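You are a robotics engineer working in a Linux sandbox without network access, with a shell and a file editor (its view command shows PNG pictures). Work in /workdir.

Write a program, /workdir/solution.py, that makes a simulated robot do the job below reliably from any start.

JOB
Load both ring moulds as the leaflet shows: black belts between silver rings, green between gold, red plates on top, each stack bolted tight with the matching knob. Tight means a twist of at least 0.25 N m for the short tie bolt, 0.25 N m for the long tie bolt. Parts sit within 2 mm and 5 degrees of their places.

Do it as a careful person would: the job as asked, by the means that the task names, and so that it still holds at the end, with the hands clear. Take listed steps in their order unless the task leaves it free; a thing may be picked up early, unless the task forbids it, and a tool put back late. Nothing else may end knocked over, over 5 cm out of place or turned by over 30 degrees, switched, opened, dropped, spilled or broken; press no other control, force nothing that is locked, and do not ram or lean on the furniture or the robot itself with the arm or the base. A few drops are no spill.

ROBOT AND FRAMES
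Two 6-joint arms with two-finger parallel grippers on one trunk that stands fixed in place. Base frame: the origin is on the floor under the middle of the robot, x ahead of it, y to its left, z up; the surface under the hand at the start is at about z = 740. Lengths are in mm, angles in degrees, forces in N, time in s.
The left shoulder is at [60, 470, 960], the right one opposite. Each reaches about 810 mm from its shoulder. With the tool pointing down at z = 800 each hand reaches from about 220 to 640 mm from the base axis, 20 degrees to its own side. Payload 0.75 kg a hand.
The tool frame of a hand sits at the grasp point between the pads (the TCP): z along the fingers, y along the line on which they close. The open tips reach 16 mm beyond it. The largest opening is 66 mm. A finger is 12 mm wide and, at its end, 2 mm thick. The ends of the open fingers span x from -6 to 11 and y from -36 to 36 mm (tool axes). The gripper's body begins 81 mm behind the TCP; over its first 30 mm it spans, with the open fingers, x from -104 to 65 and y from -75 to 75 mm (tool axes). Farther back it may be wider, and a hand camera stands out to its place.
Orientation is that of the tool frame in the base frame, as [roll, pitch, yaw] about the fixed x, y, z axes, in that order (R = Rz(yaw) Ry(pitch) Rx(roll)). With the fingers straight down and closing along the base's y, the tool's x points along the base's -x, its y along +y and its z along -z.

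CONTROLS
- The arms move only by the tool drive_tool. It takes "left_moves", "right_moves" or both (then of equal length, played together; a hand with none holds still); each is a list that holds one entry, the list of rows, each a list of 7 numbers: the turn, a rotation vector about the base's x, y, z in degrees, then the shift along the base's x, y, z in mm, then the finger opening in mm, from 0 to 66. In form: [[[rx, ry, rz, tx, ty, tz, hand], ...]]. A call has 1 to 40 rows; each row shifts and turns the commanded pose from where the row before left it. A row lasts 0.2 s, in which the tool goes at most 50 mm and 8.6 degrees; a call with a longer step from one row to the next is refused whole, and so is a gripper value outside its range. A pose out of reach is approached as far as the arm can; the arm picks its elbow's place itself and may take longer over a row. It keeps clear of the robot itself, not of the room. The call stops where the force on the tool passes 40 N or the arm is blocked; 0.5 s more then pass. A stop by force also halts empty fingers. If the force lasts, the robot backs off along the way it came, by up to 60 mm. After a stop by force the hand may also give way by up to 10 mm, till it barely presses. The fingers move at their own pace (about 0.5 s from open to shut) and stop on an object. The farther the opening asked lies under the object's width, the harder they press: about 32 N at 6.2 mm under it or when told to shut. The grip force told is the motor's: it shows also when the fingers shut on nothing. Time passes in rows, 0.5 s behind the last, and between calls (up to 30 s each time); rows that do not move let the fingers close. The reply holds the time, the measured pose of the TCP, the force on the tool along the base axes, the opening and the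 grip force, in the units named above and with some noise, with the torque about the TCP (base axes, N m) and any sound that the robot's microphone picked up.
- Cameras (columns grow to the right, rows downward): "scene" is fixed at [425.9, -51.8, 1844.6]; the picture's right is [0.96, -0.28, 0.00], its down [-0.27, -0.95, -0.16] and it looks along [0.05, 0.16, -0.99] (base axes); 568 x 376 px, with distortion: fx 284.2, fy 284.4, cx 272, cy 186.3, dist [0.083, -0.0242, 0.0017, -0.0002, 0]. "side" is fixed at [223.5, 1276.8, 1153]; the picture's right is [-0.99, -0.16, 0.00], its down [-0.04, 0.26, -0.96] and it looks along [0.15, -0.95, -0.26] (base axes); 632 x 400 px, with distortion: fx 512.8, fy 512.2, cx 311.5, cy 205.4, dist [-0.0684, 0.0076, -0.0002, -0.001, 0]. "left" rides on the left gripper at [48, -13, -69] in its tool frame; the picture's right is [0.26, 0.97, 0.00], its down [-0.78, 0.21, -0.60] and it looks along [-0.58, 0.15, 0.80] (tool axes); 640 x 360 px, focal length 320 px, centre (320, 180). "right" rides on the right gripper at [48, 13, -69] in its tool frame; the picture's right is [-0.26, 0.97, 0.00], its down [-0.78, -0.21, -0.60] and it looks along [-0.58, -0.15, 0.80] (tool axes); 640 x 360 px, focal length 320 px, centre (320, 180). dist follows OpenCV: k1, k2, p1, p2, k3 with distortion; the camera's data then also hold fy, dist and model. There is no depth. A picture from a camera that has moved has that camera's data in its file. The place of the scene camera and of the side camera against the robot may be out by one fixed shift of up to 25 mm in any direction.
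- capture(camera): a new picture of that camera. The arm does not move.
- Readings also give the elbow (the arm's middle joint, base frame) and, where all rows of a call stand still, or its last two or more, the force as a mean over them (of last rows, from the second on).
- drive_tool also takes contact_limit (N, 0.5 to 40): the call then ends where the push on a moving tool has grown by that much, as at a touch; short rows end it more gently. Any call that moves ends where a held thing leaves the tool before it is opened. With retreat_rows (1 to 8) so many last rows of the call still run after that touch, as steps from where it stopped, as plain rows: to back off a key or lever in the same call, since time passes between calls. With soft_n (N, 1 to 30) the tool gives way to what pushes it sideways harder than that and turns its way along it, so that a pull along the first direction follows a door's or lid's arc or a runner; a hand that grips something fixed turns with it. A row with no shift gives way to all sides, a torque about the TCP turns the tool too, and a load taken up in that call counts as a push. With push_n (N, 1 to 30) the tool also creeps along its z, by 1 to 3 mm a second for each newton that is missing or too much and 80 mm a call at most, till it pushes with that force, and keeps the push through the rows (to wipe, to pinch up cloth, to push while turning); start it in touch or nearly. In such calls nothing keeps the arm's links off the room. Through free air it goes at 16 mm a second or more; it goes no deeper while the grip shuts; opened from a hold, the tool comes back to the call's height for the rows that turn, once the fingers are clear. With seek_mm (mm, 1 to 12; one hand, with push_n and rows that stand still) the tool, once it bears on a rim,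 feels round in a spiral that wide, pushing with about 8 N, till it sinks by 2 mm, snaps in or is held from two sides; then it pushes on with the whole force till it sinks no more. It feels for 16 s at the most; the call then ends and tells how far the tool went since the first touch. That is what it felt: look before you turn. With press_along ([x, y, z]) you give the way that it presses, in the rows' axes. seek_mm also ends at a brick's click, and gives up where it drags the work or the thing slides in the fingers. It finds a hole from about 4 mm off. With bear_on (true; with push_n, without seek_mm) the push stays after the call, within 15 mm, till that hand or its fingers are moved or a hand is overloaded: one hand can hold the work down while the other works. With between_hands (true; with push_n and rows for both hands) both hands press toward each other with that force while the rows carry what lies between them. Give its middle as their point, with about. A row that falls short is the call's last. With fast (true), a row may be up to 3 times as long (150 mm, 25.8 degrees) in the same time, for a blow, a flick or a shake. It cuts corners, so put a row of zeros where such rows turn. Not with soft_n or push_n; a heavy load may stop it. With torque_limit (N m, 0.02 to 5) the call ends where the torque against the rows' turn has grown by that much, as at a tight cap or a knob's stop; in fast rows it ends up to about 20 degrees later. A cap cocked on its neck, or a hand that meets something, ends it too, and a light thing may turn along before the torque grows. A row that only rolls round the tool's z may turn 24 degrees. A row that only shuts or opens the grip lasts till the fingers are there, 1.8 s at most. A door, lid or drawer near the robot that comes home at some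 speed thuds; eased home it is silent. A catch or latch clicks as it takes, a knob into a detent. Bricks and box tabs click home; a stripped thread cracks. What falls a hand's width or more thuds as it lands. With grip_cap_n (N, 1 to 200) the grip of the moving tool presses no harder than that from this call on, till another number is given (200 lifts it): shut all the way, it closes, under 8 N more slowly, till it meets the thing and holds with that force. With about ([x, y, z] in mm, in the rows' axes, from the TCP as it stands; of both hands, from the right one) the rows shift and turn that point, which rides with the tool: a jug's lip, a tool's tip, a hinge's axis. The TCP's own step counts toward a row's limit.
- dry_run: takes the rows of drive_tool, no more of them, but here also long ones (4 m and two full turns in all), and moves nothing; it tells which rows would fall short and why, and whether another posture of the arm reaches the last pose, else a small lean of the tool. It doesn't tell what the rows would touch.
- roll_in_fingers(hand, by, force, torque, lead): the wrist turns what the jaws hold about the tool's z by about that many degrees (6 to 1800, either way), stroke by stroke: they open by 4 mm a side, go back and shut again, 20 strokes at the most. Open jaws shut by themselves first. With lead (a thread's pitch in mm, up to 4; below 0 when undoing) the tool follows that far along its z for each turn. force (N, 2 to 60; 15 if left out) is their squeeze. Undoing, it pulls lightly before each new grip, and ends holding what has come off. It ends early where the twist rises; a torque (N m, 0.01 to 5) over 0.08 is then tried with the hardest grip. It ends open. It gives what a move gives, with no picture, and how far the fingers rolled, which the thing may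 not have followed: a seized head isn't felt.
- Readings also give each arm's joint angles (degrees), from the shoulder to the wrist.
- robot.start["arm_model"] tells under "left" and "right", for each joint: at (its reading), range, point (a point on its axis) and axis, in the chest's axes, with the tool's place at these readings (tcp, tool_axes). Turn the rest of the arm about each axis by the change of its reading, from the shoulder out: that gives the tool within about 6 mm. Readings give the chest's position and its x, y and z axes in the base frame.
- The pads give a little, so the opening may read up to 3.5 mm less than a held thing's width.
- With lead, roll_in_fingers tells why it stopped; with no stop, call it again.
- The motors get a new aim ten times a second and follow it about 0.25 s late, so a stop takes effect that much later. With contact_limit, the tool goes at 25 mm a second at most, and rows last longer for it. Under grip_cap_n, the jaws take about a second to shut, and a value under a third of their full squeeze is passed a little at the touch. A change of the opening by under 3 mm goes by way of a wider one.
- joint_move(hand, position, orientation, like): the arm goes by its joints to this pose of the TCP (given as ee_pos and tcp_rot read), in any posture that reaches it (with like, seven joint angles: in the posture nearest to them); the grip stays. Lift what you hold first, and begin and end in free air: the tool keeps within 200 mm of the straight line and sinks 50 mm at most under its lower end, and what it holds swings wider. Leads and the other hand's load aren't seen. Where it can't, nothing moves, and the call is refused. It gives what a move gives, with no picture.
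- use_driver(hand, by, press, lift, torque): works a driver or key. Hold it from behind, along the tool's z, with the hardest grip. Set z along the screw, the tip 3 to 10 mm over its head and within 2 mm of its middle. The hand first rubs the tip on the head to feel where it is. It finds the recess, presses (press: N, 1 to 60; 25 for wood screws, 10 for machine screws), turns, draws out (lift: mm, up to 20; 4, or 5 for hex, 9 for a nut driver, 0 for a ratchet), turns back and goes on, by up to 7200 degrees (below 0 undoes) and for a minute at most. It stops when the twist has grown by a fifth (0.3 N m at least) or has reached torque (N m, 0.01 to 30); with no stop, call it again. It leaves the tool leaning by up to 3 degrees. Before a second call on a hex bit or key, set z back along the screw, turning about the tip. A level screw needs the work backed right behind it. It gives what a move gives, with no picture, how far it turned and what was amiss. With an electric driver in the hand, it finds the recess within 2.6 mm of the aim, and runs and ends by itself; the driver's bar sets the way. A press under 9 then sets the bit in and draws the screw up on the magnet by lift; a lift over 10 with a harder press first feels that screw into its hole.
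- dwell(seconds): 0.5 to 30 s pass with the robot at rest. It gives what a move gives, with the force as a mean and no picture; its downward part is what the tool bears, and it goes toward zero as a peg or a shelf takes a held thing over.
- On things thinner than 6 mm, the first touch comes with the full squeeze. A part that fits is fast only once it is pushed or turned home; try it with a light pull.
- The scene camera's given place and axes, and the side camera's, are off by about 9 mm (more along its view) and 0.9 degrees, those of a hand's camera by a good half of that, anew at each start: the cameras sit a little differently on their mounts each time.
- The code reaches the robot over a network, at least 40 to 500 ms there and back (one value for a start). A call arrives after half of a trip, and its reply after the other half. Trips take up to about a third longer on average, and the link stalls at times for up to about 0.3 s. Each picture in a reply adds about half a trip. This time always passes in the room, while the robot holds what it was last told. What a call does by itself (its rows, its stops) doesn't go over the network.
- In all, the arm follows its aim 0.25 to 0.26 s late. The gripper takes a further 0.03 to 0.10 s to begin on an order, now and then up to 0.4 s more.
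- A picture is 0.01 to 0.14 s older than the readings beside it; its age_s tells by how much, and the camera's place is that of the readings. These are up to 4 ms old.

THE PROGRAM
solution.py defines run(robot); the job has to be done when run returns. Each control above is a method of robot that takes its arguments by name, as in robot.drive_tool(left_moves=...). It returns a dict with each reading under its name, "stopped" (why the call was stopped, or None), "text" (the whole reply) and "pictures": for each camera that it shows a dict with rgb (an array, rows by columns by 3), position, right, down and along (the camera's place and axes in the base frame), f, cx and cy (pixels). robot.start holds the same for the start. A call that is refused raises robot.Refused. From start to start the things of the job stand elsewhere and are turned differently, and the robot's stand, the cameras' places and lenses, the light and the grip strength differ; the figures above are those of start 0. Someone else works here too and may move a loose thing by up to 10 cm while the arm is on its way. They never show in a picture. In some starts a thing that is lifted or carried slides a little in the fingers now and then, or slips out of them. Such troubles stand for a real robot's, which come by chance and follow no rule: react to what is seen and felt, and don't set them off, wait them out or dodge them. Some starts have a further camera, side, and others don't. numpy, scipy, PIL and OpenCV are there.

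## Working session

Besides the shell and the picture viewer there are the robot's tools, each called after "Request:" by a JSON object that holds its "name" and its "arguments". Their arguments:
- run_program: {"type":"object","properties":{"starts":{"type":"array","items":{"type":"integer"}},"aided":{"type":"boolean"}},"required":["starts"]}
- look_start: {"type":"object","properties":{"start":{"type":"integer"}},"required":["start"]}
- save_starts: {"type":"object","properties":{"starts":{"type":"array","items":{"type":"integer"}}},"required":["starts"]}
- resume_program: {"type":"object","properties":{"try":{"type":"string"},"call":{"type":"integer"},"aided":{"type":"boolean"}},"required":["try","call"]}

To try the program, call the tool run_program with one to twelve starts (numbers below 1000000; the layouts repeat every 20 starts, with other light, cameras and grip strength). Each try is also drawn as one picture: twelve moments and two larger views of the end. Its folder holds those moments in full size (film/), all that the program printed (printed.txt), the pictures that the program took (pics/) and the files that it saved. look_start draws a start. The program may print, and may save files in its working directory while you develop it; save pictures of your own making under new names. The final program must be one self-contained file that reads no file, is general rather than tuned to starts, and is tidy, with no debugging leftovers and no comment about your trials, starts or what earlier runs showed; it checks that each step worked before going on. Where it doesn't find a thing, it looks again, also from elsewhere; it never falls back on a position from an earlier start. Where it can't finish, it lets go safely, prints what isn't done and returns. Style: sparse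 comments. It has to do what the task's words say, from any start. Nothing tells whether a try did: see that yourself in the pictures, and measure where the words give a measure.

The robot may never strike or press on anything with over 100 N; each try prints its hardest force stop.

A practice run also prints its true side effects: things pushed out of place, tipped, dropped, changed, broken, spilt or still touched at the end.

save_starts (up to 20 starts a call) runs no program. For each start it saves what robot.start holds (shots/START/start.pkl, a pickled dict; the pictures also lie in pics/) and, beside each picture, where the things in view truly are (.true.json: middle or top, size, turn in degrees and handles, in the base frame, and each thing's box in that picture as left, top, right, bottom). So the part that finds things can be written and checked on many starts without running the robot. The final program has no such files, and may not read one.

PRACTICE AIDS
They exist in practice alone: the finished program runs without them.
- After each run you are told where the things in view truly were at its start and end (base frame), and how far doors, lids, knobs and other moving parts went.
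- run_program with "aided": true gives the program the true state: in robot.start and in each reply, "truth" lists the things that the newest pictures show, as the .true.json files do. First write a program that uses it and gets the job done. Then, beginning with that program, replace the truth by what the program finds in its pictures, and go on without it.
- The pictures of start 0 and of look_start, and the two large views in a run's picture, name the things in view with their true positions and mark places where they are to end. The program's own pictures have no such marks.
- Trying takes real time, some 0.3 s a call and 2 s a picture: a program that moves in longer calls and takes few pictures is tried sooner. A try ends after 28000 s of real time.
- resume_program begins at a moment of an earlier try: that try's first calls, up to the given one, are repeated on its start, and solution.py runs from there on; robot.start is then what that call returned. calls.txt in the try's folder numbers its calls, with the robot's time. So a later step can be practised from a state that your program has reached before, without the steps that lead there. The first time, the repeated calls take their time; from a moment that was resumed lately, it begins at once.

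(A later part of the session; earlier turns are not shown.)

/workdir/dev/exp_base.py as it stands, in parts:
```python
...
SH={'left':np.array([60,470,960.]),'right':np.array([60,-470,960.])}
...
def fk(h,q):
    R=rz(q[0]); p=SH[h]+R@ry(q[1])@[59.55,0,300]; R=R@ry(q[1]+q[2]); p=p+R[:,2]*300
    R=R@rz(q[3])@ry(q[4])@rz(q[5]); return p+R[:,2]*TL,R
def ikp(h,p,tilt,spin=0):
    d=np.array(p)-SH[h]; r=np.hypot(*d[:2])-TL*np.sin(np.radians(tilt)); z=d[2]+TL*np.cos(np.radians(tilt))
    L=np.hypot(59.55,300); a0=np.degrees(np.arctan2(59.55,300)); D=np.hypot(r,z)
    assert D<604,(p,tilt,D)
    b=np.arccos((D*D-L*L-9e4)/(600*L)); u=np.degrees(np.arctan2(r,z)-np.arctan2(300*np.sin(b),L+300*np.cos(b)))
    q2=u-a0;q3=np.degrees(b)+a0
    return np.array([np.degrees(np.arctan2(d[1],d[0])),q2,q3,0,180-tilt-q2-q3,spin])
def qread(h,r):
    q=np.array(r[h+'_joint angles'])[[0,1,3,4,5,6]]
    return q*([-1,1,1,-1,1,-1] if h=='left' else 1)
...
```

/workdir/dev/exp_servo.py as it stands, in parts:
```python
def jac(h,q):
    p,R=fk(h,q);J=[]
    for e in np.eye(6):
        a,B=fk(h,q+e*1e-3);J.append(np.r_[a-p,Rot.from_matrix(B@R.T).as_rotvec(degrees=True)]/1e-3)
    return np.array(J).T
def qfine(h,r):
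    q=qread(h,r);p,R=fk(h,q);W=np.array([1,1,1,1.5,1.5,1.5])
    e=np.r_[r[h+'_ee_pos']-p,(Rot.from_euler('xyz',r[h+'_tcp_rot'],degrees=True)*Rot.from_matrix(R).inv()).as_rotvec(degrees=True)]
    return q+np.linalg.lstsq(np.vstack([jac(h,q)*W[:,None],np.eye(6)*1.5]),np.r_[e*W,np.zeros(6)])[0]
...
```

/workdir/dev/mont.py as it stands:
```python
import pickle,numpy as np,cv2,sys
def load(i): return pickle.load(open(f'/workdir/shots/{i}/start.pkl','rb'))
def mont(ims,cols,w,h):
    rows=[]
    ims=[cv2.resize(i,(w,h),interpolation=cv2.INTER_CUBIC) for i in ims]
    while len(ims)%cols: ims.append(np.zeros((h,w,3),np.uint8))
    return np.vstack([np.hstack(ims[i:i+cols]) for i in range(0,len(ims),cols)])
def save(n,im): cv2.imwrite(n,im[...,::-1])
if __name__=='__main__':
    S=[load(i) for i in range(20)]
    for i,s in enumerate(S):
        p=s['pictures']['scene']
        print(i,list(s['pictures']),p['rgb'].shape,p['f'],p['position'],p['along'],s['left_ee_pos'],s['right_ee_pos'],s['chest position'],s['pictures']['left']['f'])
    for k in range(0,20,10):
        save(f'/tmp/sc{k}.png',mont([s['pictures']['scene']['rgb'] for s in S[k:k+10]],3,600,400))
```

View /tmp/a.png

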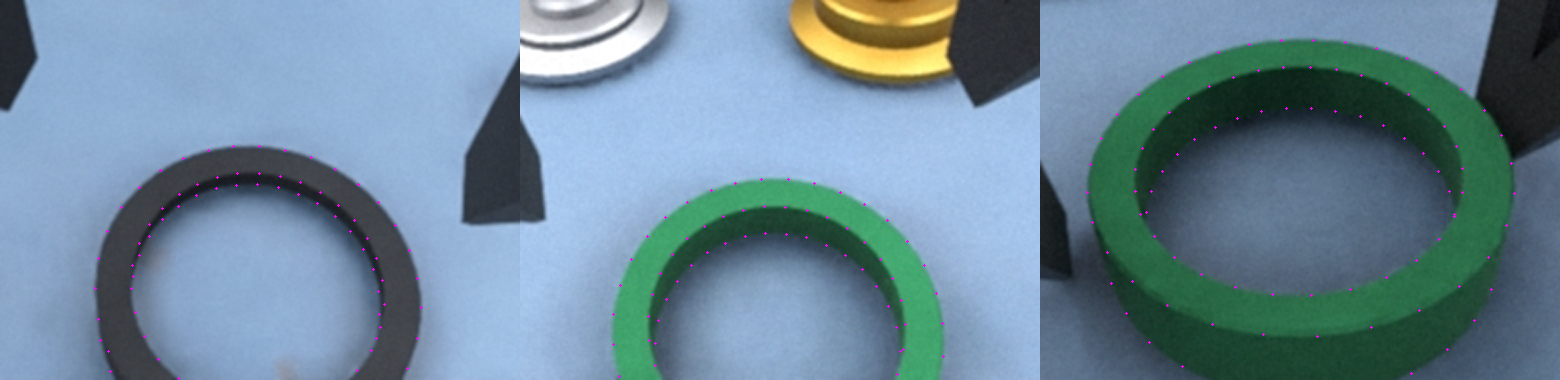

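```bash
cd /workdir
cat dev/exp_base.py > solution.py; sed -n 1,10p dev/exp_servo.py >> solution.py; cat >> solution.py <<'EOF'
def run(robot):
    rng=np.random.default_rng(1);log=[];B=np.array([.15,.85,.35,0,.25,.3])
    def sag(h,q): return np.array([0,-3.3*jac(h,q)[2,1]*.0573-.6,.3,0,.15,0])
    try:
      for r,t in((680,33),(330,30),(560,25)):
        c={};q={};q0={}
        for h in SH:
            q0[h]=ikp(h,SH[h]+[r*.9,r*.436*(-1 if h=='left' else 1),-70],t);c[h]=q0[h]+sag(h,q0[h]);p,R=fk(h,c[h])
            rep=robot.joint_move(hand=h,position=p.tolist(),orientation=Rot.from_matrix(R).as_euler('xyz',degrees=True).tolist())
        for i in range(45):
            n=int(rng.choice([1,2,4]));mv={};e={}
            for h in SH:
                q[h]=qfine(h,rep);d=rng.choice([-1,1],6)*np.exp(rng.uniform(np.log(.04),np.log(1.5),6));d=np.where(abs(q[h]+d-q0[h])>1.6,-d,d);d[3]=-q[h][3]
                mid=q[h]+d+sag(h,q[h]+d);pulse=mid+B*np.sign(d);rows=[];p0,R0=fk(h,c[h])
                for z in [pulse]*(n+1)+[mid]:
                    p,R=fk(h,z);rows.append([*Rot.from_matrix(R@R0.T).as_rotvec(degrees=True).tolist(),*(p-p0).tolist(),66.]);p0,R0=p,R
                mv[h+'_moves']=[rows];e[h]=dict(h=h,r=r,n=n,q=q[h],d=d,c0=c[h],pulse=pulse,mid=mid,t0=rep['clock']);c[h]=mid
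            rep=robot.drive_tool(**mv)
            for h in SH: log.append(dict(e[h],q1=qfine(h,rep),t1=rep['clock'],stop=rep['stopped']))
    finally: pickle.dump(log,open('log.pkl','wb'))
EOF
cd dev; python3 -c "
from exp_base import *
from mont import load
print(max(np.abs(fk(h,qread(h,s))[0]-s[h+'_ee_pos']).max() for s in map(load,range(20)) for h in SH))
print([(h[0],np.round(s[h+'_ee_pos']).astype(int).tolist()) for s in map(load,range(20)) for h in SH])"
```

```text
0.6530230884634989
[('l', [415, 364, 1006]), ('r', [352, -6, 990]), ('l', [458, 300, 995]), ('r', [350, -49, 1023]), ('l', [357, 217, 1037]), ('r', [348, -52, 962]), ('l', [362, 209, 1050]), ('r', [378, -175, 997]), ('l', [331, 122, 1027]), ('r', [325, -138, 1014]), ('l', [317, 157, 1056]), ('r', [276, -84, 1086]), ('l', [342, 322, 1026]), ('r', [288, -7, 1034]), ('l', [323, 307, 1006]), ('r', [286, -32, 1040]), ('l', [393, 239, 996]), ('r', [344, -79, 998]), ('l', [351, 227, 993]), ('r', [346, -66, 1027]), ('l', [358, 214, 985]), ('r', [345, -70, 963]), ('l', [340, 244, 1027]), ('r', [351, -28, 995]), ('l', [342, 241, 1086]), ('r', [287, -32, 1058]), ('l', [370, 249, 999]), ('r', [348, -53, 1000]), ('l', [443, 346, 1028]), ('r', [346, -66, 994]), ('l', [352, 225, 1028]), ('r', [386, -158, 963]), ('l', [404, 414, 1076]), ('r', [351, -21, 962]), ('l', [318, 154, 1044]), ('r', [334, -111, 988]), ('l', [335, 303, 1030]), ('r', [351, -28, 995]), ('l', [310, 169, 1086]), ('r', [280, -68, 1080])]
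```

Request:
{"name": "run_program", "arguments": {"starts": [0,9]}}

```text
start 0: the program crashed; ended at 9 s after 6 calls; force stops 0; side effects: none; picture: runs/010_start0/film.png
truly, at the start (base frame, mm): narrow raw belt middle [371.0, 432.0, 744.0], turned -168.0 degrees; narrow mould ring middle [372.0, -79.0, 749.0], turned -73.0 degrees; narrow raw belt middle [673.0, -210.0, 744.0], turned -69.0 degrees; narrow mould ring middle [509.0, -252.0, 749.0], turned -96.0 degrees; narrow raw belt middle [389.0, 242.0, 744.0], turned -64.0 degrees; narrow mould ring middle [604.0, -126.0, 749.0], turned -89.0 degrees; narrow raw belt middle [396.0, 141.0, 744.0], turned -94.0 degrees; closing plate middle [493.0, 315.0, 749.0], turned -106.0 degrees; wide raw belt middle [576.0, 205.0, 746.0], turned -96.0 degrees; wide mould ring middle [520.0, -349.0, 752.0], turned -69.0 degrees; wide raw belt middle [503.0, 433.0, 746.0], turned -84.0 degrees; wide mould ring middle [376.0, -223.0, 752.0], turned -91.0 degrees; wide raw belt middle [417.0, -326.0, 746.0], turned -72.0 degrees; wide mould ring middle [503.0, -121.0, 752.0], turned -118.0 degrees; wide raw belt middle [584.0, 294.0, 746.0], turned -92.0 degrees; closing plate middle [386.0, 336.0, 749.0], turned -64.0 degrees
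truly, at the end (base frame, mm): narrow raw belt middle [371.0, 432.0, 744.0], turned -168.0 degrees; narrow mould ring middle [372.0, -79.0, 749.0], turned -73.0 degrees; narrow raw belt middle [673.0, -210.0, 744.0], turned -69.0 degrees; narrow mould ring middle [509.0, -252.0, 749.0], turned -96.0 degrees; narrow raw belt middle [389.0, 242.0, 744.0], turned -64.0 degrees; narrow mould ring middle [604.0, -126.0, 749.0], turned -89.0 degrees; narrow raw belt middle [396.0, 141.0, 744.0], turned -94.0 degrees; closing plate middle [493.0, 315.0, 749.0], turned -106.0 degrees; wide raw belt middle [576.0, 205.0, 746.0], turned -96.0 degrees; wide mould ring middle [520.0, -349.0, 752.0], turned -69.0 degrees; wide raw belt middle [503.0, 433.0, 746.0], turned -84.0 degrees; wide mould ring middle [376.0, -223.0, 752.0], turned -91.0 degrees; wide raw belt middle [417.0, -326.0, 746.0], turned -72.0 degrees; wide mould ring middle [503.0, -121.0, 752.0], turned -118.0 degrees; wide raw belt middle [584.0, 294.0, 746.0], turned -92.0 degrees; closing plate middle [386.0, 336.0, 749.0], turned -64.0 degrees
Traceback (most recent call last):
  File "solution.py", line 77, in run
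    rep=robot.drive_tool(**mv)
Refused: row 1 steps farther than a row can; nothing moved

start 9: the program crashed; ended at 8 s after 6 calls; force stops 0; side effects: none; picture: runs/010_start9/film.png
truly, at the start (base frame, mm): narrow raw belt middle [413.0, 351.0, 744.0], turned -106.0 degrees; narrow mould ring middle [507.0, -173.0, 749.0], turned -98.0 degrees; narrow raw belt middle [597.0, -227.0, 744.0], turned -93.0 degrees; narrow mould ring middle [489.0, -255.0, 749.0], turned -95.0 degrees; narrow raw belt middle [421.0, 170.0, 744.0], turned -98.0 degrees; narrow mould ring middle [684.0, -179.0, 749.0], turned 124.0 degrees; narrow raw belt middle [551.0, 185.0, 744.0], turned -92.0 degrees; closing plate middle [554.0, 271.0, 749.0], turned -78.0 degrees; wide raw belt middle [682.0, 145.0, 746.0], turned -103.0 degrees; wide mould ring middle [558.0, -404.0, 752.0], turned -109.0 degrees; wide raw belt middle [554.0, 363.0, 746.0], turned -99.0 degrees; wide mould ring middle [401.0, -273.0, 752.0], turned -93.0 degrees; wide raw belt middle [453.0, -382.0, 746.0], turned -105.0 degrees; wide mould ring middle [474.0, -75.0, 752.0], turned -108.0 degrees; wide raw belt middle [672.0, 232.0, 746.0], turned -74.0 degrees; closing plate middle [458.0, 263.0, 749.0], turned 179.0 degrees
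truly, at the end (base frame, mm): narrow raw belt middle [413.0, 351.0, 744.0], turned -106.0 degrees; narrow mould ring middle [507.0, -173.0, 749.0], turned -98.0 degrees; narrow raw belt middle [597.0, -227.0, 744.0], turned -93.0 degrees; narrow mould ring middle [489.0, -255.0, 749.0], turned -95.0 degrees; narrow raw belt middle [421.0, 170.0, 744.0], turned -98.0 degrees; narrow mould ring middle [684.0, -179.0, 749.0], turned 124.0 degrees; narrow raw belt middle [551.0, 185.0, 744.0], turned -92.0 degrees; closing plate middle [554.0, 271.0, 749.0], turned -78.0 degrees; wide raw belt middle [682.0, 145.0, 746.0], turned -103.0 degrees; wide mould ring middle [558.0, -404.0, 752.0], turned -109.0 degrees; wide raw belt middle [554.0, 363.0, 746.0], turned -99.0 degrees; wide mould ring middle [401.0, -273.0, 752.0], turned -93.0 degrees; wide raw belt middle [453.0, -382.0, 746.0], turned -105.0 degrees; wide mould ring middle [474.0, -75.0, 752.0], turned -108.0 degrees; wide raw belt middle [672.0, 232.0, 746.0], turned -74.0 degrees; closing plate middle [458.0, 263.0, 749.0], turned 179.0 degrees
Traceback (most recent call last):
  File "solution.py", line 77, in run
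    rep=robot.drive_tool(**mv)
Refused: row 1 steps farther than a row can; nothing moved
```

```bash
cd /workdir; sed -i 's/np.log(1.5),6/np.log(.9),6/; s/q0\[h\])>1.6,-d,d)/q0[h])>1.6,-abs(d)*np.sign(q[h]-q0[h]),d)/' solution.py; python3 - <<'EOF'
s=open('solution.py').read()
s=s.replace("for z in [pulse]*(n+1)+[mid]:","for z in [(pulse+c[h])/2]+[pulse]*(n+1)+[mid]:")
open('solution.py','w').write(s)
EOF
```

```text
(no output)
```

Request:
{"name": "run_program", "arguments": {"starts": [0,9], "aided": true}}

```text
start 0: the program ran to its end; ended at 251 s after 141 calls; force stops 0; side effects: none; picture: runs/011_start0/film.png
truly, at the start (base frame, mm): narrow raw belt middle [371.0, 432.0, 744.0], turned -168.0 degrees; narrow mould ring middle [372.0, -79.0, 749.0], turned -73.0 degrees; narrow raw belt middle [673.0, -210.0, 744.0], turned -69.0 degrees; narrow mould ring middle [509.0, -252.0, 749.0], turned -96.0 degrees; narrow raw belt middle [389.0, 242.0, 744.0], turned -64.0 degrees; narrow mould ring middle [604.0, -126.0, 749.0], turned -89.0 degrees; narrow raw belt middle [396.0, 141.0, 744.0], turned -94.0 degrees; closing plate middle [493.0, 315.0, 749.0], turned -106.0 degrees; wide raw belt middle [576.0, 205.0, 746.0], turned -96.0 degrees; wide mould ring middle [520.0, -349.0, 752.0], turned -69.0 degrees; wide raw belt middle [503.0, 433.0, 746.0], turned -84.0 degrees; wide mould ring middle [376.0, -223.0, 752.0], turned -91.0 degrees; wide raw belt middle [417.0, -326.0, 746.0], turned -72.0 degrees; wide mould ring middle [503.0, -121.0, 752.0], turned -118.0 degrees; wide raw belt middle [584.0, 294.0, 746.0], turned -92.0 degrees; closing plate middle [386.0, 336.0, 749.0], turned -64.0 degrees
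truly, at the end (base frame, mm): narrow raw belt middle [371.0, 432.0, 744.0], turned -168.0 degrees; narrow mould ring middle [372.0, -79.0, 749.0], turned -73.0 degrees; narrow raw belt middle [642.0, -222.0, 744.0], turned -67.0 degrees; narrow mould ring middle [509.0, -252.0, 749.0], turned -96.0 degrees; narrow raw belt middle [389.0, 242.0, 744.0], turned -64.0 degrees; narrow mould ring middle [604.0, -126.0, 749.0], turned -89.0 degrees; narrow raw belt middle [396.0, 141.0, 744.0], turned -94.0 degrees; closing plate middle [493.0, 315.0, 749.0], turned -106.0 degrees; wide raw belt middle [562.0, 214.0, 746.0], turned -101.0 degrees; wide mould ring middle [520.0, -349.0, 752.0], turned -69.0 degrees; wide raw belt middle [503.0, 433.0, 746.0], turned -84.0 degrees; wide mould ring middle [376.0, -223.0, 752.0], turned -91.0 degrees; wide raw belt middle [417.0, -326.0, 746.0], turned -72.0 degrees; wide mould ring middle [503.0, -121.0, 752.0], turned -118.0 degrees; wide raw belt middle [584.0, 294.0, 746.0], turned -92.0 degrees; closing plate middle [386.0, 336.0, 749.0], turned -64.0 degrees

start 9: the program ran to its end; ended at 241 s after 141 calls; force stops 0; side effects: none; picture: runs/011_start9/film.png
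truly, at the start (base frame, mm): narrow raw belt middle [413.0, 351.0, 744.0], turned -106.0 degrees; narrow mould ring middle [507.0, -173.0, 749.0], turned -98.0 degrees; narrow raw belt middle [597.0, -227.0, 744.0], turned -93.0 degrees; narrow mould ring middle [489.0, -255.0, 749.0], turned -95.0 degrees; narrow raw belt middle [421.0, 170.0, 744.0], turned -98.0 degrees; narrow mould ring middle [684.0, -179.0, 749.0], turned 124.0 degrees; narrow raw belt middle [551.0, 185.0, 744.0], turned -92.0 degrees; closing plate middle [554.0, 271.0, 749.0], turned -78.0 degrees; wide raw belt middle [682.0, 145.0, 746.0], turned -103.0 degrees; wide mould ring middle [558.0, -404.0, 752.0], turned -109.0 degrees; wide raw belt middle [554.0, 363.0, 746.0], turned -99.0 degrees; wide mould ring middle [401.0, -273.0, 752.0], turned -93.0 degrees; wide raw belt middle [453.0, -382.0, 746.0], turned -105.0 degrees; wide mould ring middle [474.0, -75.0, 752.0], turned -108.0 degrees; wide raw belt middle [672.0, 232.0, 746.0], turned -74.0 degrees; closing plate middle [458.0, 263.0, 749.0], turned 179.0 degrees
truly, at the end (base frame, mm): narrow raw belt middle [413.0, 351.0, 744.0], turned -106.0 degrees; narrow mould ring middle [507.0, -173.0, 749.0], turned -98.0 degrees; narrow raw belt middle [581.0, -235.0, 744.0], turned -96.0 degrees; narrow mould ring middle [489.0, -255.0, 749.0], turned -95.0 degrees; narrow raw belt middle [421.0, 170.0, 744.0], turned -98.0 degrees; narrow mould ring middle [684.0, -179.0, 749.0], turned 124.0 degrees; narrow raw belt middle [551.0, 185.0, 744.0], turned -92.0 degrees; closing plate middle [567.0, 267.0, 749.0], turned -75.0 degrees; wide raw belt middle [682.0, 145.0, 746.0], turned -103.0 degrees; wide mould ring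 middle [558.0, -404.0, 752.0], turned -109.0 degrees; wide raw belt middle [554.0, 363.0, 746.0], turned -99.0 degrees; wide mould ring middle [401.0, -273.0, 752.0], turned -93.0 degrees; wide raw belt middle [453.0, -382.0, 746.0], turned -105.0 degrees; wide mould ring middle [474.0, -75.0, 752.0], turned -108.0 degrees; wide raw belt middle [616.0, 217.0, 746.0], turned 171.0 degrees; closing plate middle [458.0, 263.0, 749.0], turned 179.0 degrees
```

```bash
cd /workdir; python3 - <<'EOF'
import pickle,numpy as np
np.set_printoptions(precision=3,suppress=True,linewidth=200)
L=sum([[dict(e,s=s) for e in pickle.load(open(f'runs/011_start{s}/log.pkl','rb'))] for s in(0,9)],[])
for j in(0,1,2,4,5):
  print('J',j+1,'err = bias + a*sign + b*d')
  for r in(680,560,330):
    out=[]
    for n in(1,2,4):
        E=[e for e in L if e['r']==r and e['n']==n]
        d=np.array([e['d'][j] for e in E]);y=np.array([e['q1'][j]-e['q'][j] for e in E])-d
        A=np.c_[d*0+1,np.sign(d),d];x=np.linalg.lstsq(A,y)[0];out.append(f'{x} sd {(y-A@x).std():.3f}')
    print(' ',r,' | '.join(out))
print(np.std([e['q1'][3] for e in L]))
EOF
```

```text
J 1 err = bias + a*sign + b*d
  680 [ 0.028  0.028 -0.999] sd 0.045 | [ 0.016 -0.016 -0.817] sd 0.126 | [ 0.043 -0.005 -0.759] sd 0.132
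  560 [-0.052 -0.015 -0.496] sd 0.200 | [ 0.024  0.017 -0.798] sd 0.091 | [ 0.012  0.026 -0.901] sd 0.058
  330 [-0.039  0.088 -0.261] sd 0.155 | [ 0.015  0.044 -0.154] sd 0.142 | [ 0.026  0.054 -0.143] sd 0.150
J 2 err = bias + a*sign + b*d
  680 [ 0.071 -0.071 -1.089] sd 0.431 | [ 0.126 -0.126 -0.674] sd 0.484 | [ 0.076 -0.076 -1.287] sd 0.500
  560 [ 0.3   -0.3   -0.256] sd 0.537 | [ 0.181 -0.181 -0.554] sd 0.473 | [ 0.123 -0.123 -0.667] sd 0.366
  330 [ 0.175 -0.175 -0.316] sd 0.116 | [ 0.226 -0.226  0.05 ] sd 0.118 | [ 0.843  0.536 -0.301] sd 0.118
J 3 err = bias + a*sign + b*d
  680 [ 0.005  0.321 -1.405] sd 0.291 | [ 0.161  0.113 -0.512] sd 0.323 | [ 0.028 -0.037 -0.16 ] sd 0.364
  560 [ 0.133  0.027 -0.657] sd 0.144 | [ 0.18   0.08  -0.581] sd 0.183 | [ 0.224  0.169 -0.611] sd 0.176
  330 [ 0.615  0.353 -0.496] sd 0.092 | [ 0.14  -0.14  -0.281] sd 0.111 | [ 0.535  0.255 -0.417] sd 0.122
J 5 err = bias + a*sign + b*d
  680 [ 0.176  0.006 -0.585] sd 0.311 | [ 0.035 -0.003 -0.778] sd 0.260 | [ 0.209 -0.039 -0.229] sd 0.314
  560 [ 0.174  0.036 -0.274] sd 0.185 | [ 0.209  0.11  -0.377] sd 0.217 | [ 0.186  0.069 -0.396] sd 0.206
  330 [ 0.234  0.099 -0.108] sd 0.141 | [ 0.209  0.064 -0.102] sd 0.151 | [ 0.264  0.104 -0.018] sd 0.157
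J 6 err = bias + a*sign + b*d
  680 [-0.033 -0.075 -0.563] sd 0.438 | [-0.251  0.035 -0.092] sd 0.524 | [-0.185  0.107 -0.366] sd 0.398
  560 [-0.048 -0.137 -0.024] sd 0.366 | [-0.163  0.001 -0.201] sd 0.380 | [-0.083 -0.047 -0.509] sd 0.426
  330 [-0.119 -0.103 -0.518] sd 0.532 | [-0.067 -0.078 -0.825] sd 0.608 | [ 0.048 -0.112  0.038] sd 0.542
0.3147230585751138
```

```bash
cd /workdir; python3 - <<'EOF'
import pickle,numpy as np
np.set_printoptions(precision=2,suppress=True,linewidth=200)
L=pickle.load(open(f'runs/011_start0/log.pkl','rb'))
E=[e for e in L if e['h']=='right']
for e in E[0:5]+E[45:50]+E[90:112]: print(e['r'],e['n'],e['q'].round(1),e['d'],e['q1']-e['q']-e['d'],e['stop'])
EOF
head -20 runs/011_start0/calls.txt | cut -c1-300
```

```text
680 2 [25.7 54.5 45.5 -0.1 50.2  0.6] [ 0.47 -0.1   0.16  0.12  0.14  0.08] [0.01 2.01 0.87 0.03 0.23 0.15] None
680 1 [26.2 56.4 46.6  0.  50.6  0.8] [ 0.06 -0.28 -0.45 -0.03 -0.7   0.05] [-0.05  2.    0.48  0.06  0.22 -0.05] None
680 4 [26.2 58.1 46.6  0.1 50.1  0.8] [ 0.34 -0.46  0.07 -0.06 -0.07  0.05] [ 0.    2.47  0.14  0.01  0.84 -0.15] None
680 4 [26.5 60.1 46.8  0.  50.9  0.7] [ 0.49 -0.8  -0.06 -0.01 -0.65  0.15] [-0.    1.94  0.39  0.01  0.2  -0.15] None
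680 2 [27.  61.2 47.1  0.  50.4  0.7] [ 0.07 -0.13 -0.11 -0.01 -0.07  0.14] [-0.53  1.22 -0.08  0.01  0.14 -0.02] None
330 4 [ 26.   -7.9 142.1  -0.1  18.2  -0.1] [-0.4  -0.57 -0.59  0.1  -0.36 -0.57] [ 0.03  0.6   0.66  0.9   0.3  -1.14] None
330 2 [ 25.6  -7.8 142.2   0.9  18.1  -1.8] [-0.17 -0.34 -0.11 -0.9  -0.58  0.1 ] [-0.    0.49  0.11 -0.35  0.39  0.35] None
330 1 [ 25.4  -7.7 142.2  -0.4  17.9  -1.4] [-0.22 -0.31 -0.06  0.35 -0.83  0.52] [-0.08  0.35  0.37 -0.08  0.39 -0.14] None
330 4 [ 25.1  -7.7 142.5  -0.1  17.5  -1. ] [-0.29 -0.08 -0.78  0.08 -0.11  0.86] [-0.11  0.41  0.71  0.62  0.4  -0.65] None
330 1 [ 24.7  -7.3 142.4   0.6  17.8  -0.8] [-0.05 -0.08  0.52 -0.62  0.2   0.13] [-0.06  0.42  0.67  0.31  0.43 -0.16] None
560 4 [25.8 31.4 84.9 -0.  41.9 -0. ] [ 0.08 -0.11  0.1   0.   -0.24  0.11] [-0.04  1.35  0.7   0.03  0.06  0.04] None
560 2 [25.9 32.6 85.7  0.  41.7  0.1] [ 0.08 -0.28 -0.06 -0.03 -0.1  -0.09] [-0.06  1.57  0.47 -0.08 -0.09 -0.1 ] None
560 1 [25.9 33.9 86.1 -0.1 41.5 -0.1] [-0.16 -0.08 -0.5   0.08 -0.19 -0.21] [ 0.03  1.46  0.5  -0.08  0.06 -0.06] None
560 2 [25.8 35.3 86.1 -0.1 41.4 -0.3] [ 0.26 -0.34 -0.16  0.08 -0.85  0.15] [ 0.07  1.43  0.4  -0.11  0.09  0.32] None
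560 1 [26.1 36.4 86.3 -0.1 40.6  0.1] [ 0.13 -0.09 -0.08  0.11 -0.32  0.17] [ 0.11  1.34  0.65  0.21  0.11 -0.18] None
560 2 [26.3 37.6 86.9  0.2 40.4  0.1] [ 0.23 -0.13 -0.33 -0.21 -0.2  -0.77] [ 0.1   1.56  0.32  0.12  0.28 -0.01] None
560 1 [26.6 39.1 86.9  0.1 40.5 -0.7] [-0.51 -0.21 -0.7  -0.12  0.16  0.78] [-0.01  1.46  0.69  0.09  0.36 -0.04] None
560 1 [26.1 40.3 86.9  0.1 41.   0.1] [ 0.44 -0.89 -0.2  -0.09  0.41 -0.3 ] [ 0.1   1.56  0.2   0.03  0.29 -0.05] None
560 2 [26.7 41.  86.9  0.  41.7 -0.3] [-0.07 -0.04 -0.22 -0.03  0.1  -0.18] [ 0.01  0.91  0.31  0.    0.38 -0.14] None
560 4 [26.6 41.9 87.   0.  42.2 -0.6] [-0.31 -0.32 -0.33 -0.   -0.75  0.17] [ 0.3   0.36  0.3  -0.    0.57 -0.67] None
560 2 [26.6 41.9 86.9 -0.  42.  -1.1] [ 0.12 -0.31 -0.26  0.   -0.25  0.05] [-0.11  0.34  0.2   0.01  0.29 -0.25] None
560 4 [26.6 41.9 86.9  0.  42.  -1.3] [-0.44 -0.64 -0.11 -0.01  0.78  0.06] [ 0.28  0.67  0.    0.22 -0.04  0.88] None
560 4 [26.5 42.  86.8  0.2 42.8 -0.4] [-0.07 -0.53 -0.76 -0.22  0.27 -0.13] [ 0.07  0.72  0.32  0.2   0.4  -0.01] None
560 2 [26.5 42.1 86.3  0.2 43.5 -0.5] [-0.6  -0.12 -0.19 -0.2  -0.16  0.07] [ 0.53  0.16  0.17  0.33  0.12 -0.15] None
560 4 [26.4 42.2 86.3  0.3 43.4 -0.6] [ 0.26 -0.5  -0.34 -0.33 -0.06 -0.11] [-0.09  0.49  0.27 -0.09  0.13 -0.19] None
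560 4 [26.6 42.2 86.3 -0.1 43.5 -0.9] [-0.05 -0.24 -0.05  0.09 -0.82 -0.5 ] [-0.02  0.24  0.13  0.13  0.42 -0.81] None
560 4 [26.5 42.2 86.3  0.1 43.1 -2.2] [-0.17 -0.73 -0.8  -0.13 -0.06  0.05] [ 0.14  0.74  0.73  0.22  0.15 -0.44] None
560 1 [26.5 42.2 86.3  0.2 43.2 -2.6] [-0.44 -0.34 -0.21 -0.22 -0.1   0.25] [0.41 0.39 0.14 0.31 0.21 0.05] None
560 1 [26.4 42.2 86.2  0.3 43.3 -2.3] [-0.1  -0.55 -0.76 -0.31 -0.16  0.13] [ 0.08  0.67  0.53  0.39  0.37 -0.77] None
560 2 [26.4 42.3 86.   0.4 43.5 -2.9] [ 0.09 -0.19 -0.1  -0.39 -0.25  0.36] [ 0.01  0.22  0.1   0.2   0.13 -0.54] None
560 2 [26.5 42.4 86.   0.2 43.4 -3.1] [-0.14 -0.08 -0.76 -0.2  -0.12  0.17] [ 0.11  0.28  0.3   0.35  0.72 -0.84] None
560 4 [26.5 42.6 85.5  0.4 44.  -3.8] [ 0.08 -0.54 -0.35 -0.35 -0.2   0.05] [0.02 0.53 0.32 0.11 0.3  0.14] None
1 1.8 s joint_move
2 3.7 s joint_move
3 5.3 s drive_tool
4 6.8 s drive_tool
5 8.8 s drive_tool
6 10.8 s drive_tool
7 12.5 s drive_tool
8 14.5 s drive_tool
9 16.0 s drive_tool
10 17.6 s drive_tool
11 19.7 s drive_tool
12 21.3 s drive_tool
13 23.4 s drive_tool
14 25.0 s drive_tool
15 27.2 s drive_tool
16 29.2 s drive_tool
17 30.9 s drive_tool
18 32.6 s drive_tool
19 34.0 s drive_tool
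20 36.1 s drive_tool
```

```bash
cd /workdir
python3 - <<'EOF'
s=open('solution.py').read()
s=s.replace("def sag(h,q): return np.array(","def sag(h,q): return -np.array(").replace("d[3]=-q[h][3]","d=np.clip(q[h]+d,q0[h]-2.5,q0[h]+2.5)-q[h];d[3]=-q[h][3]\n                if i%3: d[5]=c[h][5]-q[h][5]").replace("B=np.array([.15,.85,.35,0,.25,.3])","B=np.array([.15,.85,.35,0,.25,0])")
open('solution.py','w').write(s)
EOF
```

```text
(no output)
```

Request:
{"name": "run_program", "arguments": {"starts": [9], "aided": true}}

```text
start 9: the program ran to its end; ended at 244 s after 141 calls; force stops 0; side effects: none; picture: runs/012_start9/film.png
truly, at the start (base frame, mm): narrow raw belt middle [413.0, 351.0, 744.0], turned -106.0 degrees; narrow mould ring middle [507.0, -173.0, 749.0], turned -98.0 degrees; narrow raw belt middle [597.0, -227.0, 744.0], turned -93.0 degrees; narrow mould ring middle [489.0, -255.0, 749.0], turned -95.0 degrees; narrow raw belt middle [421.0, 170.0, 744.0], turned -98.0 degrees; narrow mould ring middle [684.0, -179.0, 749.0], turned 124.0 degrees; narrow raw belt middle [551.0, 185.0, 744.0], turned -92.0 degrees; closing plate middle [554.0, 271.0, 749.0], turned -78.0 degrees; wide raw belt middle [682.0, 145.0, 746.0], turned -103.0 degrees; wide mould ring middle [558.0, -404.0, 752.0], turned -109.0 degrees; wide raw belt middle [554.0, 363.0, 746.0], turned -99.0 degrees; wide mould ring middle [401.0, -273.0, 752.0], turned -93.0 degrees; wide raw belt middle [453.0, -382.0, 746.0], turned -105.0 degrees; wide mould ring middle [474.0, -75.0, 752.0], turned -108.0 degrees; wide raw belt middle [672.0, 232.0, 746.0], turned -74.0 degrees; closing plate middle [458.0, 263.0, 749.0], turned 179.0 degrees
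truly, at the end (base frame, mm): narrow raw belt middle [413.0, 351.0, 744.0], turned -106.0 degrees; narrow mould ring middle [507.0, -173.0, 749.0], turned -98.0 degrees; narrow raw belt middle [597.0, -227.0, 744.0], turned -93.0 degrees; narrow mould ring middle [489.0, -255.0, 749.0], turned -95.0 degrees; narrow raw belt middle [421.0, 170.0, 744.0], turned -98.0 degrees; narrow mould ring middle [684.0, -179.0, 749.0], turned 124.0 degrees; narrow raw belt middle [551.0, 185.0, 744.0], turned -92.0 degrees; closing plate middle [554.0, 271.0, 749.0], turned -78.0 degrees; wide raw belt middle [682.0, 145.0, 746.0], turned -103.0 degrees; wide mould ring middle [558.0, -404.0, 752.0], turned -109.0 degrees; wide raw belt middle [554.0, 363.0, 746.0], turned -99.0 degrees; wide mould ring middle [401.0, -273.0, 752.0], turned -93.0 degrees; wide raw belt middle [453.0, -382.0, 746.0], turned -105.0 degrees; wide mould ring middle [474.0, -75.0, 752.0], turned -108.0 degrees; wide raw belt middle [672.0, 232.0, 746.0], turned -74.0 degrees; closing plate middle [458.0, 263.0, 749.0], turned 179.0 degrees
```

```bash
cd /workdir; python3 - <<'EOF'
import pickle,numpy as np
np.set_printoptions(precision=2,suppress=True,linewidth=200)
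L=pickle.load(open(f'runs/012_start9/log.pkl','rb'))
for j in(0,1,2,4):
  print('J',j+1,'err = bias(l) bias(r) + a*sign + b*d')
  for r in(680,560,330):
    out=[]
    for n in(1,2,4):
        E=[e for e in L if e['r']==r and e['n']==n]
        d=np.array([e['d'][j] for e in E]);y=np.array([e['q1'][j]-e['q'][j] for e in E])-d;l=np.array([e['h']=='left' for e in E])
        A=np.c_[l,~l,np.sign(d),d];x=np.linalg.lstsq(A,y)[0];out.append(f'{x} sd {(y-A@x).std():.3f}')
    print(' ',r,' | '.join(out))
E=[e for e in L if e['h']=='right']
for e in E[3:18]: print(e['r'],e['n'],e['d'],e['q1']-e['q']-e['d'],e['stop'])
EOF
```

```text
J 1 err = bias(l) bias(r) + a*sign + b*d
  680 [ 0.03  0.   -0.02  0.08] sd 0.052 | [ 0.02 -0.   -0.03  0.17] sd 0.080 | [ 0.02 -0.01 -0.03  0.09] sd 0.083
  560 [ 0.01  0.01 -0.01  0.05] sd 0.076 | [-0.01 -0.02 -0.03  0.1 ] sd 0.084 | [ 0.02 -0.03 -0.01  0.04] sd 0.090
  330 [ 0.02 -0.05  0.   -0.08] sd 0.118 | [ 0.03  0.04 -0.01  0.03] sd 0.107 | [ 0.1   0.02  0.05 -0.12] sd 0.125
J 2 err = bias(l) bias(r) + a*sign + b*d
  680 [-0.11 -0.05  0.06 -0.71] sd 0.094 | [-0.09 -0.15  0.11 -0.64] sd 0.102 | [-0.11 -0.1   0.06 -0.47] sd 0.120
  560 [-0.09 -0.01  0.02 -0.23] sd 0.072 | [-0.13 -0.06  0.05 -0.04] sd 0.091 | [-0.09 -0.05 -0.02 -0.02] sd 0.123
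  330 [ 0.05  0.12  0.4  -0.09] sd 0.098 | [ 0.07  0.14  0.4  -0.12] sd 0.134 | [ 0.03  0.12  0.41 -0.08] sd 0.097
J 3 err = bias(l) bias(r) + a*sign + b*d
  680 [ 0.19  0.22  0.25 -0.67] sd 0.246 | [ 0.1   0.38  0.2  -0.37] sd 0.253 | [ 0.06  0.12  0.24 -0.72] sd 0.289
  560 [0.13 0.12 0.03 0.  ] sd 0.094 | [ 0.13  0.16  0.05 -0.05] sd 0.130 | [ 0.15  0.22  0.15 -0.21] sd 0.186
  330 [ 0.09  0.06  0.02 -0.04] sd 0.092 | [0.04 0.04 0.02 0.15] sd 0.102 | [ 0.09  0.05  0.07 -0.12] sd 0.103
J 5 err = bias(l) bias(r) + a*sign + b*d
  680 [-0.05 -0.02 -0.    0.09] sd 0.216 | [ 0.09 -0.08  0.07 -0.22] sd 0.210 | [0.09 0.   0.   0.22] sd 0.241
  560 [ 0.03 -0.07  0.05 -0.02] sd 0.170 | [ 0.16 -0.09  0.09 -0.11] sd 0.145 | [ 0.04 -0.07 -0.01  0.2 ] sd 0.159
  330 [ 0.01 -0.1  -0.01  0.11] sd 0.148 | [ 0.08 -0.06  0.04 -0.09] sd 0.143 | [ 0.06 -0.03  0.08 -0.09] sd 0.171
680 4 [ 0.49  0.8  -0.06  0.21  0.65  0.15] [ 0.15 -0.17 -0.12  0.28  0.17 -0.21] None
680 2 [-0.07  0.13  0.11 -0.28 -0.07  0.21] [ 0.06 -0.12  0.5  -0.13 -0.06  0.26] None
680 4 [-0.12  0.22 -0.07  0.13 -0.09 -0.26] [-0.02 -0.1  -0.32  0.02  0.21 -0.04] None
680 1 [ 0.16 -0.13  0.06 -0.02  0.1   0.11] [ 0.02  0.1  -0.05  0.01  0.02 -0.29] None
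680 2 [-0.08  0.06  0.19 -0.01 -0.1   0.29] [-0.06 -0.05  0.3   0.23 -0.11 -0.3 ] None
680 4 [-0.83  0.28 -0.35 -0.23  0.1   0.3 ] [-0.12 -0.09 -0.31  0.13  0.25 -0.1 ] None
680 2 [-0.1  -0.41 -0.16 -0.13  0.67  0.04] [ 0.   -0.08  0.26  0.02 -0.18 -0.14] None
680 4 [ 0.06 -0.08 -0.23 -0.02 -0.47  0.14] [-0.08  0.01  0.15  0.11 -0.28 -0.18] None
680 2 [ 0.04  0.07 -0.33 -0.11  0.07  0.18] [ 0.12 -0.09  0.19  0.19  0.17  0.01] None
680 4 [ 0.48 -0.32 -0.56 -0.19  0.04 -0.06] [ 0.16  0.13  0.1  -0.26  0.13  0.22] None
680 4 [-0.34  0.07 -0.13  0.26 -0.05 -0.22] [ 0.05 -0.06  0.12 -0.08  0.05 -0.06] None
680 2 [-0.12  0.61 -0.15  0.08 -0.72  0.06] [-0.02 -0.61  0.19  0.01 -0.04 -0.07] None
680 2 [-0.07  0.04 -0.05 -0.01  0.3   0.76] [-0.09 -0.04  0.44  0.11 -0.04 -0.37] None
680 1 [-0.05 -0.13  0.23 -0.11 -0.09  0.37] [ 0.07 -0.07  0.38  0.02 -0.28 -0.05] None
680 4 [-0.05 -0.05 -0.05 -0.02 -0.24  0.05] [ 0.01 -0.38  0.51  0.11 -0.21 -0.19] None
```

```bash
cd /workdir; python3 - <<'EOF'
import pickle,numpy as np
exec(open('solution.py').read().split('def run')[0])
np.set_printoptions(precision=2,suppress=True,linewidth=200)
L=pickle.load(open(f'runs/012_start9/log.pkl','rb'))
for r in(680,560,330):
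    E=[e for e in L if e['r']==r];R=[]
    for j in range(6):
        d=np.array([e['d'][j] for e in E]);y=np.array([e['q1'][j]-e['q'][j] for e in E])-d;l=np.array([e['h']=='left' for e in E])
        A=np.c_[l,~l,np.sign(d),d];x=np.linalg.lstsq(A,y)[0];R.append(y-A@x)
    R=np.array(R).T;q=E[0]['q']*[0,1,1,0,1,0];Tt=R@jac('left',q).T
    print(r,R.std(0),Tt.std(0),'lag corr',[round(np.corrcoef(Tt[2:,k],Tt[:-2,k])[0,1],2) for k in range(6)])
    print(np.corrcoef(R.T)[[0,2]])
import glob
for f in ['runs/004_start9/log.pkl','runs/005_start9/log.pkl','runs/006_start9/log.pkl']:
    L=pickle.load(open(f,'rb'));from collections import Counter
    print(f,Counter(e.get('tag') for e in L))
L=pickle.load(open('runs/004_start9/log.pkl','rb'))
for e in [e for e in L if e['kind']=='move'][2:40]:
    h=e['h'];print(e['tag'],e['qc'],e['r'][h+'_ee_pos'],e['r'][h+'_tcp_rot'],qread(h,e['r'])-e['qc'])
EOF
```

```text
680 [0.08 0.12 0.28 0.14 0.24 0.14] [0.61 0.86 1.51 0.11 0.18 0.1 ] lag corr [np.float64(0.14), np.float64(0.09), np.float64(-0.06), np.float64(0.16), np.float64(-0.03), np.float64(-0.23)]
[[ 1.    0.06  0.07 -0.35 -0.07  0.44]
 [ 0.07 -0.51  1.    0.12 -0.74  0.01]]
560 [0.08 0.11 0.15 0.16 0.17 0.18] [0.72 0.83 0.85 0.1  0.17 0.12] lag corr [np.float64(0.14), np.float64(0.08), np.float64(0.09), np.float64(-0.05), np.float64(0.06), np.float64(-0.06)]
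[[ 1.   -0.08  0.19 -0.23 -0.17  0.35]
 [ 0.19 -0.62  1.   -0.07 -0.31  0.11]]
330 [0.12 0.11 0.11 0.53 0.16 0.67] [0.8  0.67 0.6  0.12 0.17 0.21] lag corr [np.float64(0.21), np.float64(0.09), np.float64(0.01), np.float64(0.05), np.float64(-0.03), np.float64(-0.25)]
[[ 1.    0.08 -0.19 -0.46  0.03  0.53]
 [-0.19 -0.53  1.    0.02  0.07 -0.04]]
runs/004_start9/log.pkl Counter({'row1': 17, 'dwell': 14, 'row8': 8, 'tiny': 8, 'jm': 6, 'other': 5, '': 2})
runs/005_start9/log.pkl Counter({'z0.04x1': 8, 'z0.1x1': 8, 'z0.3x1': 8, 'z1x1': 8, 'z3x1': 8, 'z0.1x10': 8, 'z0.3x10': 8, 'jm3': 8, 'big': 8, 'jm30': 8, '': 2, 'jm0': 1})
runs/006_start9/log.pkl Counter({'z-prejm': 8, 'z-still3': 8, 'j6': 8, 'j6-still3': 8, 'j6jm': 8, 'op': 8, 'lat': 8, 'rad': 8, 'j5': 8, 'j5jm': 8, '': 2, 'jm0': 1})
dwell [45.   36.68 79.84  0.   38.48  0.  ] [469.3, -60.9, 855.0] [178.9, 25.1, -134.9] [-0.5  -0.68  0.16  2.1   0.52 -2.2 ]
dwell [45.   36.68 79.84  0.   38.48  0.  ] [469.3, -60.9, 854.6] [178.9, 25.0, -134.9] [-0.5  -0.58  0.16  2.1   0.52 -2.2 ]
dwell [45.   36.68 79.84  0.   38.48  0.  ] [469.2, -61.0, 854.3] [178.9, 25.0, -134.9] [-0.5  -0.58  0.16  2.1   0.52 -2.2 ]
dwell [45.   36.68 79.84  0.   38.48  0.  ] [469.1, -61.3, 853.8] [178.9, 25.0, -134.9] [-0.5  -0.58  0.26  2.1   0.42 -2.2 ]
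dwell [45.   36.68 79.84  0.   38.48  0.  ] [469.0, -61.4, 853.6] [178.9, 24.9, -134.9] [-0.5  -0.58  0.26  2.1   0.42 -2.2 ]
dwell [45.   36.68 79.84  0.   38.48  0.  ] [468.9, -61.5, 853.3] [178.9, 24.9, -134.9] [-0.5  -0.58  0.26  2.1   0.42 -2.2 ]
dwell [45.   36.68 79.84  0.   38.48  0.  ] [469.0, -61.4, 853.2] [178.9, 24.9, -134.9] [-0.5  -0.58  0.26  2.1   0.42 -2.2 ]
dwell [45.   36.68 79.84  0.   38.48  0.  ] [468.9, -61.4, 853.0] [178.9, 24.9, -134.9] [-0.5  -0.48  0.26  2.1   0.42 -2.2 ]
row1 [45.   36.68 79.84  0.   38.48  0.  ] [468.9, -61.5, 852.8] [178.9, 24.9, -134.9] [-0.5  -0.48  0.36  2.1   0.42 -2.2 ]
row1 [45.   36.68 79.84  0.   38.48  0.  ] [468.9, -61.5, 852.7] [178.9, 24.8, -134.9] [-0.5  -0.48  0.36  2.1   0.42 -2.2 ]
row1 [45.   36.68 79.84  0.   38.48  0.  ] [468.6, -61.7, 852.6] [178.9, 24.8, -134.9] [-0.5  -0.48  0.36  2.1   0.42 -2.2 ]
row1 [45.   36.68 79.84  0.   38.48  0.  ] [468.6, -61.8, 852.4] [178.9, 24.8, -134.9] [-0.5  -0.48  0.36  2.1   0.42 -2.2 ]
row1 [45.   36.68 79.84  0.   38.48  0.  ] [468.6, -61.8, 852.3] [178.9, 24.8, -134.9] [-0.5  -0.48  0.36  2.1   0.42 -2.2 ]
row1 [45.   36.68 79.84  0.   38.48  0.  ] [468.5, -61.9, 852.1] [178.9, 24.8, -134.9] [-0.5  -0.48  0.36  2.1   0.42 -2.2 ]
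row1 [45.   36.68 79.84  0.   38.48  0.  ] [468.4, -62.0, 852.0] [178.9, 24.8, -134.9] [-0.5  -0.48  0.36  2.1   0.42 -2.2 ]
row1 [45.   36.68 79.84  0.   38.48  0.  ] [468.3, -62.0, 851.8] [178.9, 24.8, -134.9] [-0.5  -0.48  0.36  2.1   0.42 -2.2 ]
row1 [45.   36.68 79.84  0.   38.48  0.  ] [468.3, -62.1, 851.7] [178.9, 24.7, -134.9] [-0.5  -0.48  0.46  2.1   0.32 -2.2 ]
row1 [45.   36.68 79.84  0.   38.48  0.  ] [468.3, -62.1, 851.6] [178.9, 24.7, -134.9] [-0.5  -0.48  0.46  2.1   0.32 -2.2 ]
row1 [45.   36.68 79.84  0.   38.48  0.  ] [468.4, -62.0, 851.2] [178.9, 24.7, -134.9] [-0.5  -0.48  0.46  2.1   0.32 -2.2 ]
row1 [45.   36.68 79.84  0.   38.48  0.  ] [468.4, -62.0, 851.1] [178.9, 24.7, -134.9] [-0.5  -0.38  0.46  2.1   0.32 -2.2 ]
dwell [45.   36.68 79.84  0.   38.48  0.  ] [468.4, -62.0, 851.0] [178.9, 24.7, -134.9] [-0.5  -0.38  0.46  2.1   0.32 -2.2 ]
dwell [45.   36.68 79.84  0.   38.48  0.  ] [468.3, -62.1, 850.8] [178.9, 24.7, -134.9] [-0.5  -0.38  0.46  2.1   0.32 -2.2 ]
dwell [45.   36.68 79.84  0.   38.48  0.  ] [468.3, -62.1, 850.7] [178.9, 24.7, -134.9] [-0.5  -0.38  0.46  2.1   0.32 -2.2 ]
dwell [45.   36.68 79.84  0.   38.48  0.  ] [468.2, -62.2, 850.7] [178.9, 24.7, -134.9] [-0.5  -0.38  0.46  2.1   0.32 -2.2 ]
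dwell [45.   36.68 79.84  0.   38.48  0.  ] [468.1, -62.2, 850.6] [178.9, 24.6, -134.9] [-0.5  -0.38  0.46  2.1   0.32 -2.2 ]
dwell [45.   36.68 79.84  0.   38.48  0.  ] [468.1, -62.2, 850.5] [178.9, 24.6, -134.9] [-0.5  -0.38  0.46  2.1   0.32 -2.2 ]
row8 [45.   36.68 79.84  0.   38.48  0.  ] [468.1, -62.3, 850.3] [178.9, 24.6, -134.9] [-0.5  -0.38  0.46  2.1   0.32 -2.2 ]
row8 [45.   36.68 79.84  0.   38.48  0.  ] [468.0, -62.3, 849.9] [178.9, 24.6, -134.9] [-0.5  -0.38  0.56  2.1   0.32 -2.2 ]
row8 [45.   36.68 79.84  0.   38.48  0.  ] [468.0, -62.4, 849.7] [178.9, 24.6, -134.9] [-0.5  -0.28  0.56  2.1   0.32 -2.2 ]
row8 [45.   36.68 79.84  0.   38.48  0.  ] [468.0, -62.5, 849.5] [178.9, 24.6, -134.9] [-0.5  -0.28  0.56  2.1   0.32 -2.2 ]
row8 [45.   36.68 79.84  0.   38.48  0.  ] [467.9, -62.3, 849.5] [178.9, 24.5, -134.9] [-0.5  -0.28  0.56  2.1   0.32 -2.2 ]
row8 [45.   36.68 79.84  0.   38.48  0.  ] [467.9, -62.4, 849.4] [178.9, 24.5, -134.9] [-0.5  -0.28  0.56  2.1   0.32 -2.2 ]
row8 [45.   36.68 79.84  0.   38.48  0.  ] [467.9, -62.4, 849.2] [178.9, 24.5, -134.9] [-0.5  -0.28  0.56  2.1   0.32 -2.2 ]
row8 [45.   36.68 79.84  0.   38.48  0.  ] [467.9, -62.5, 849.1] [178.9, 24.5, -134.9] [-0.5  -0.28  0.56  2.1   0.22 -2.2 ]
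other [45.   36.68 79.84  0.   38.48  0.  ] [467.9, -62.5, 849.1] [178.9, 24.5, -134.9] [-0.5  -0.28  0.56  2.1   0.22 -2.2 ]
other [45.   36.68 79.84  0.   38.48  0.  ] [467.9, -62.5, 849.0] [178.9, 24.5, -134.9] [-0.5  -0.28  0.56  2.1   0.22 -2.2 ]
other [45.   36.68 79.84  0.   38.48  0.  ] [467.8, -62.5, 849.0] [178.9, 24.5, -134.9] [-0.5  -0.28  0.56  2.1   0.22 -2.2 ]
other [45.   36.68 79.84  0.   38.48  0.  ] [467.8, -62.5, 849.0] [178.9, 24.5, -134.9] [-0.5  -0.28  0.56  2.1   0.22 -2.2 ]
```

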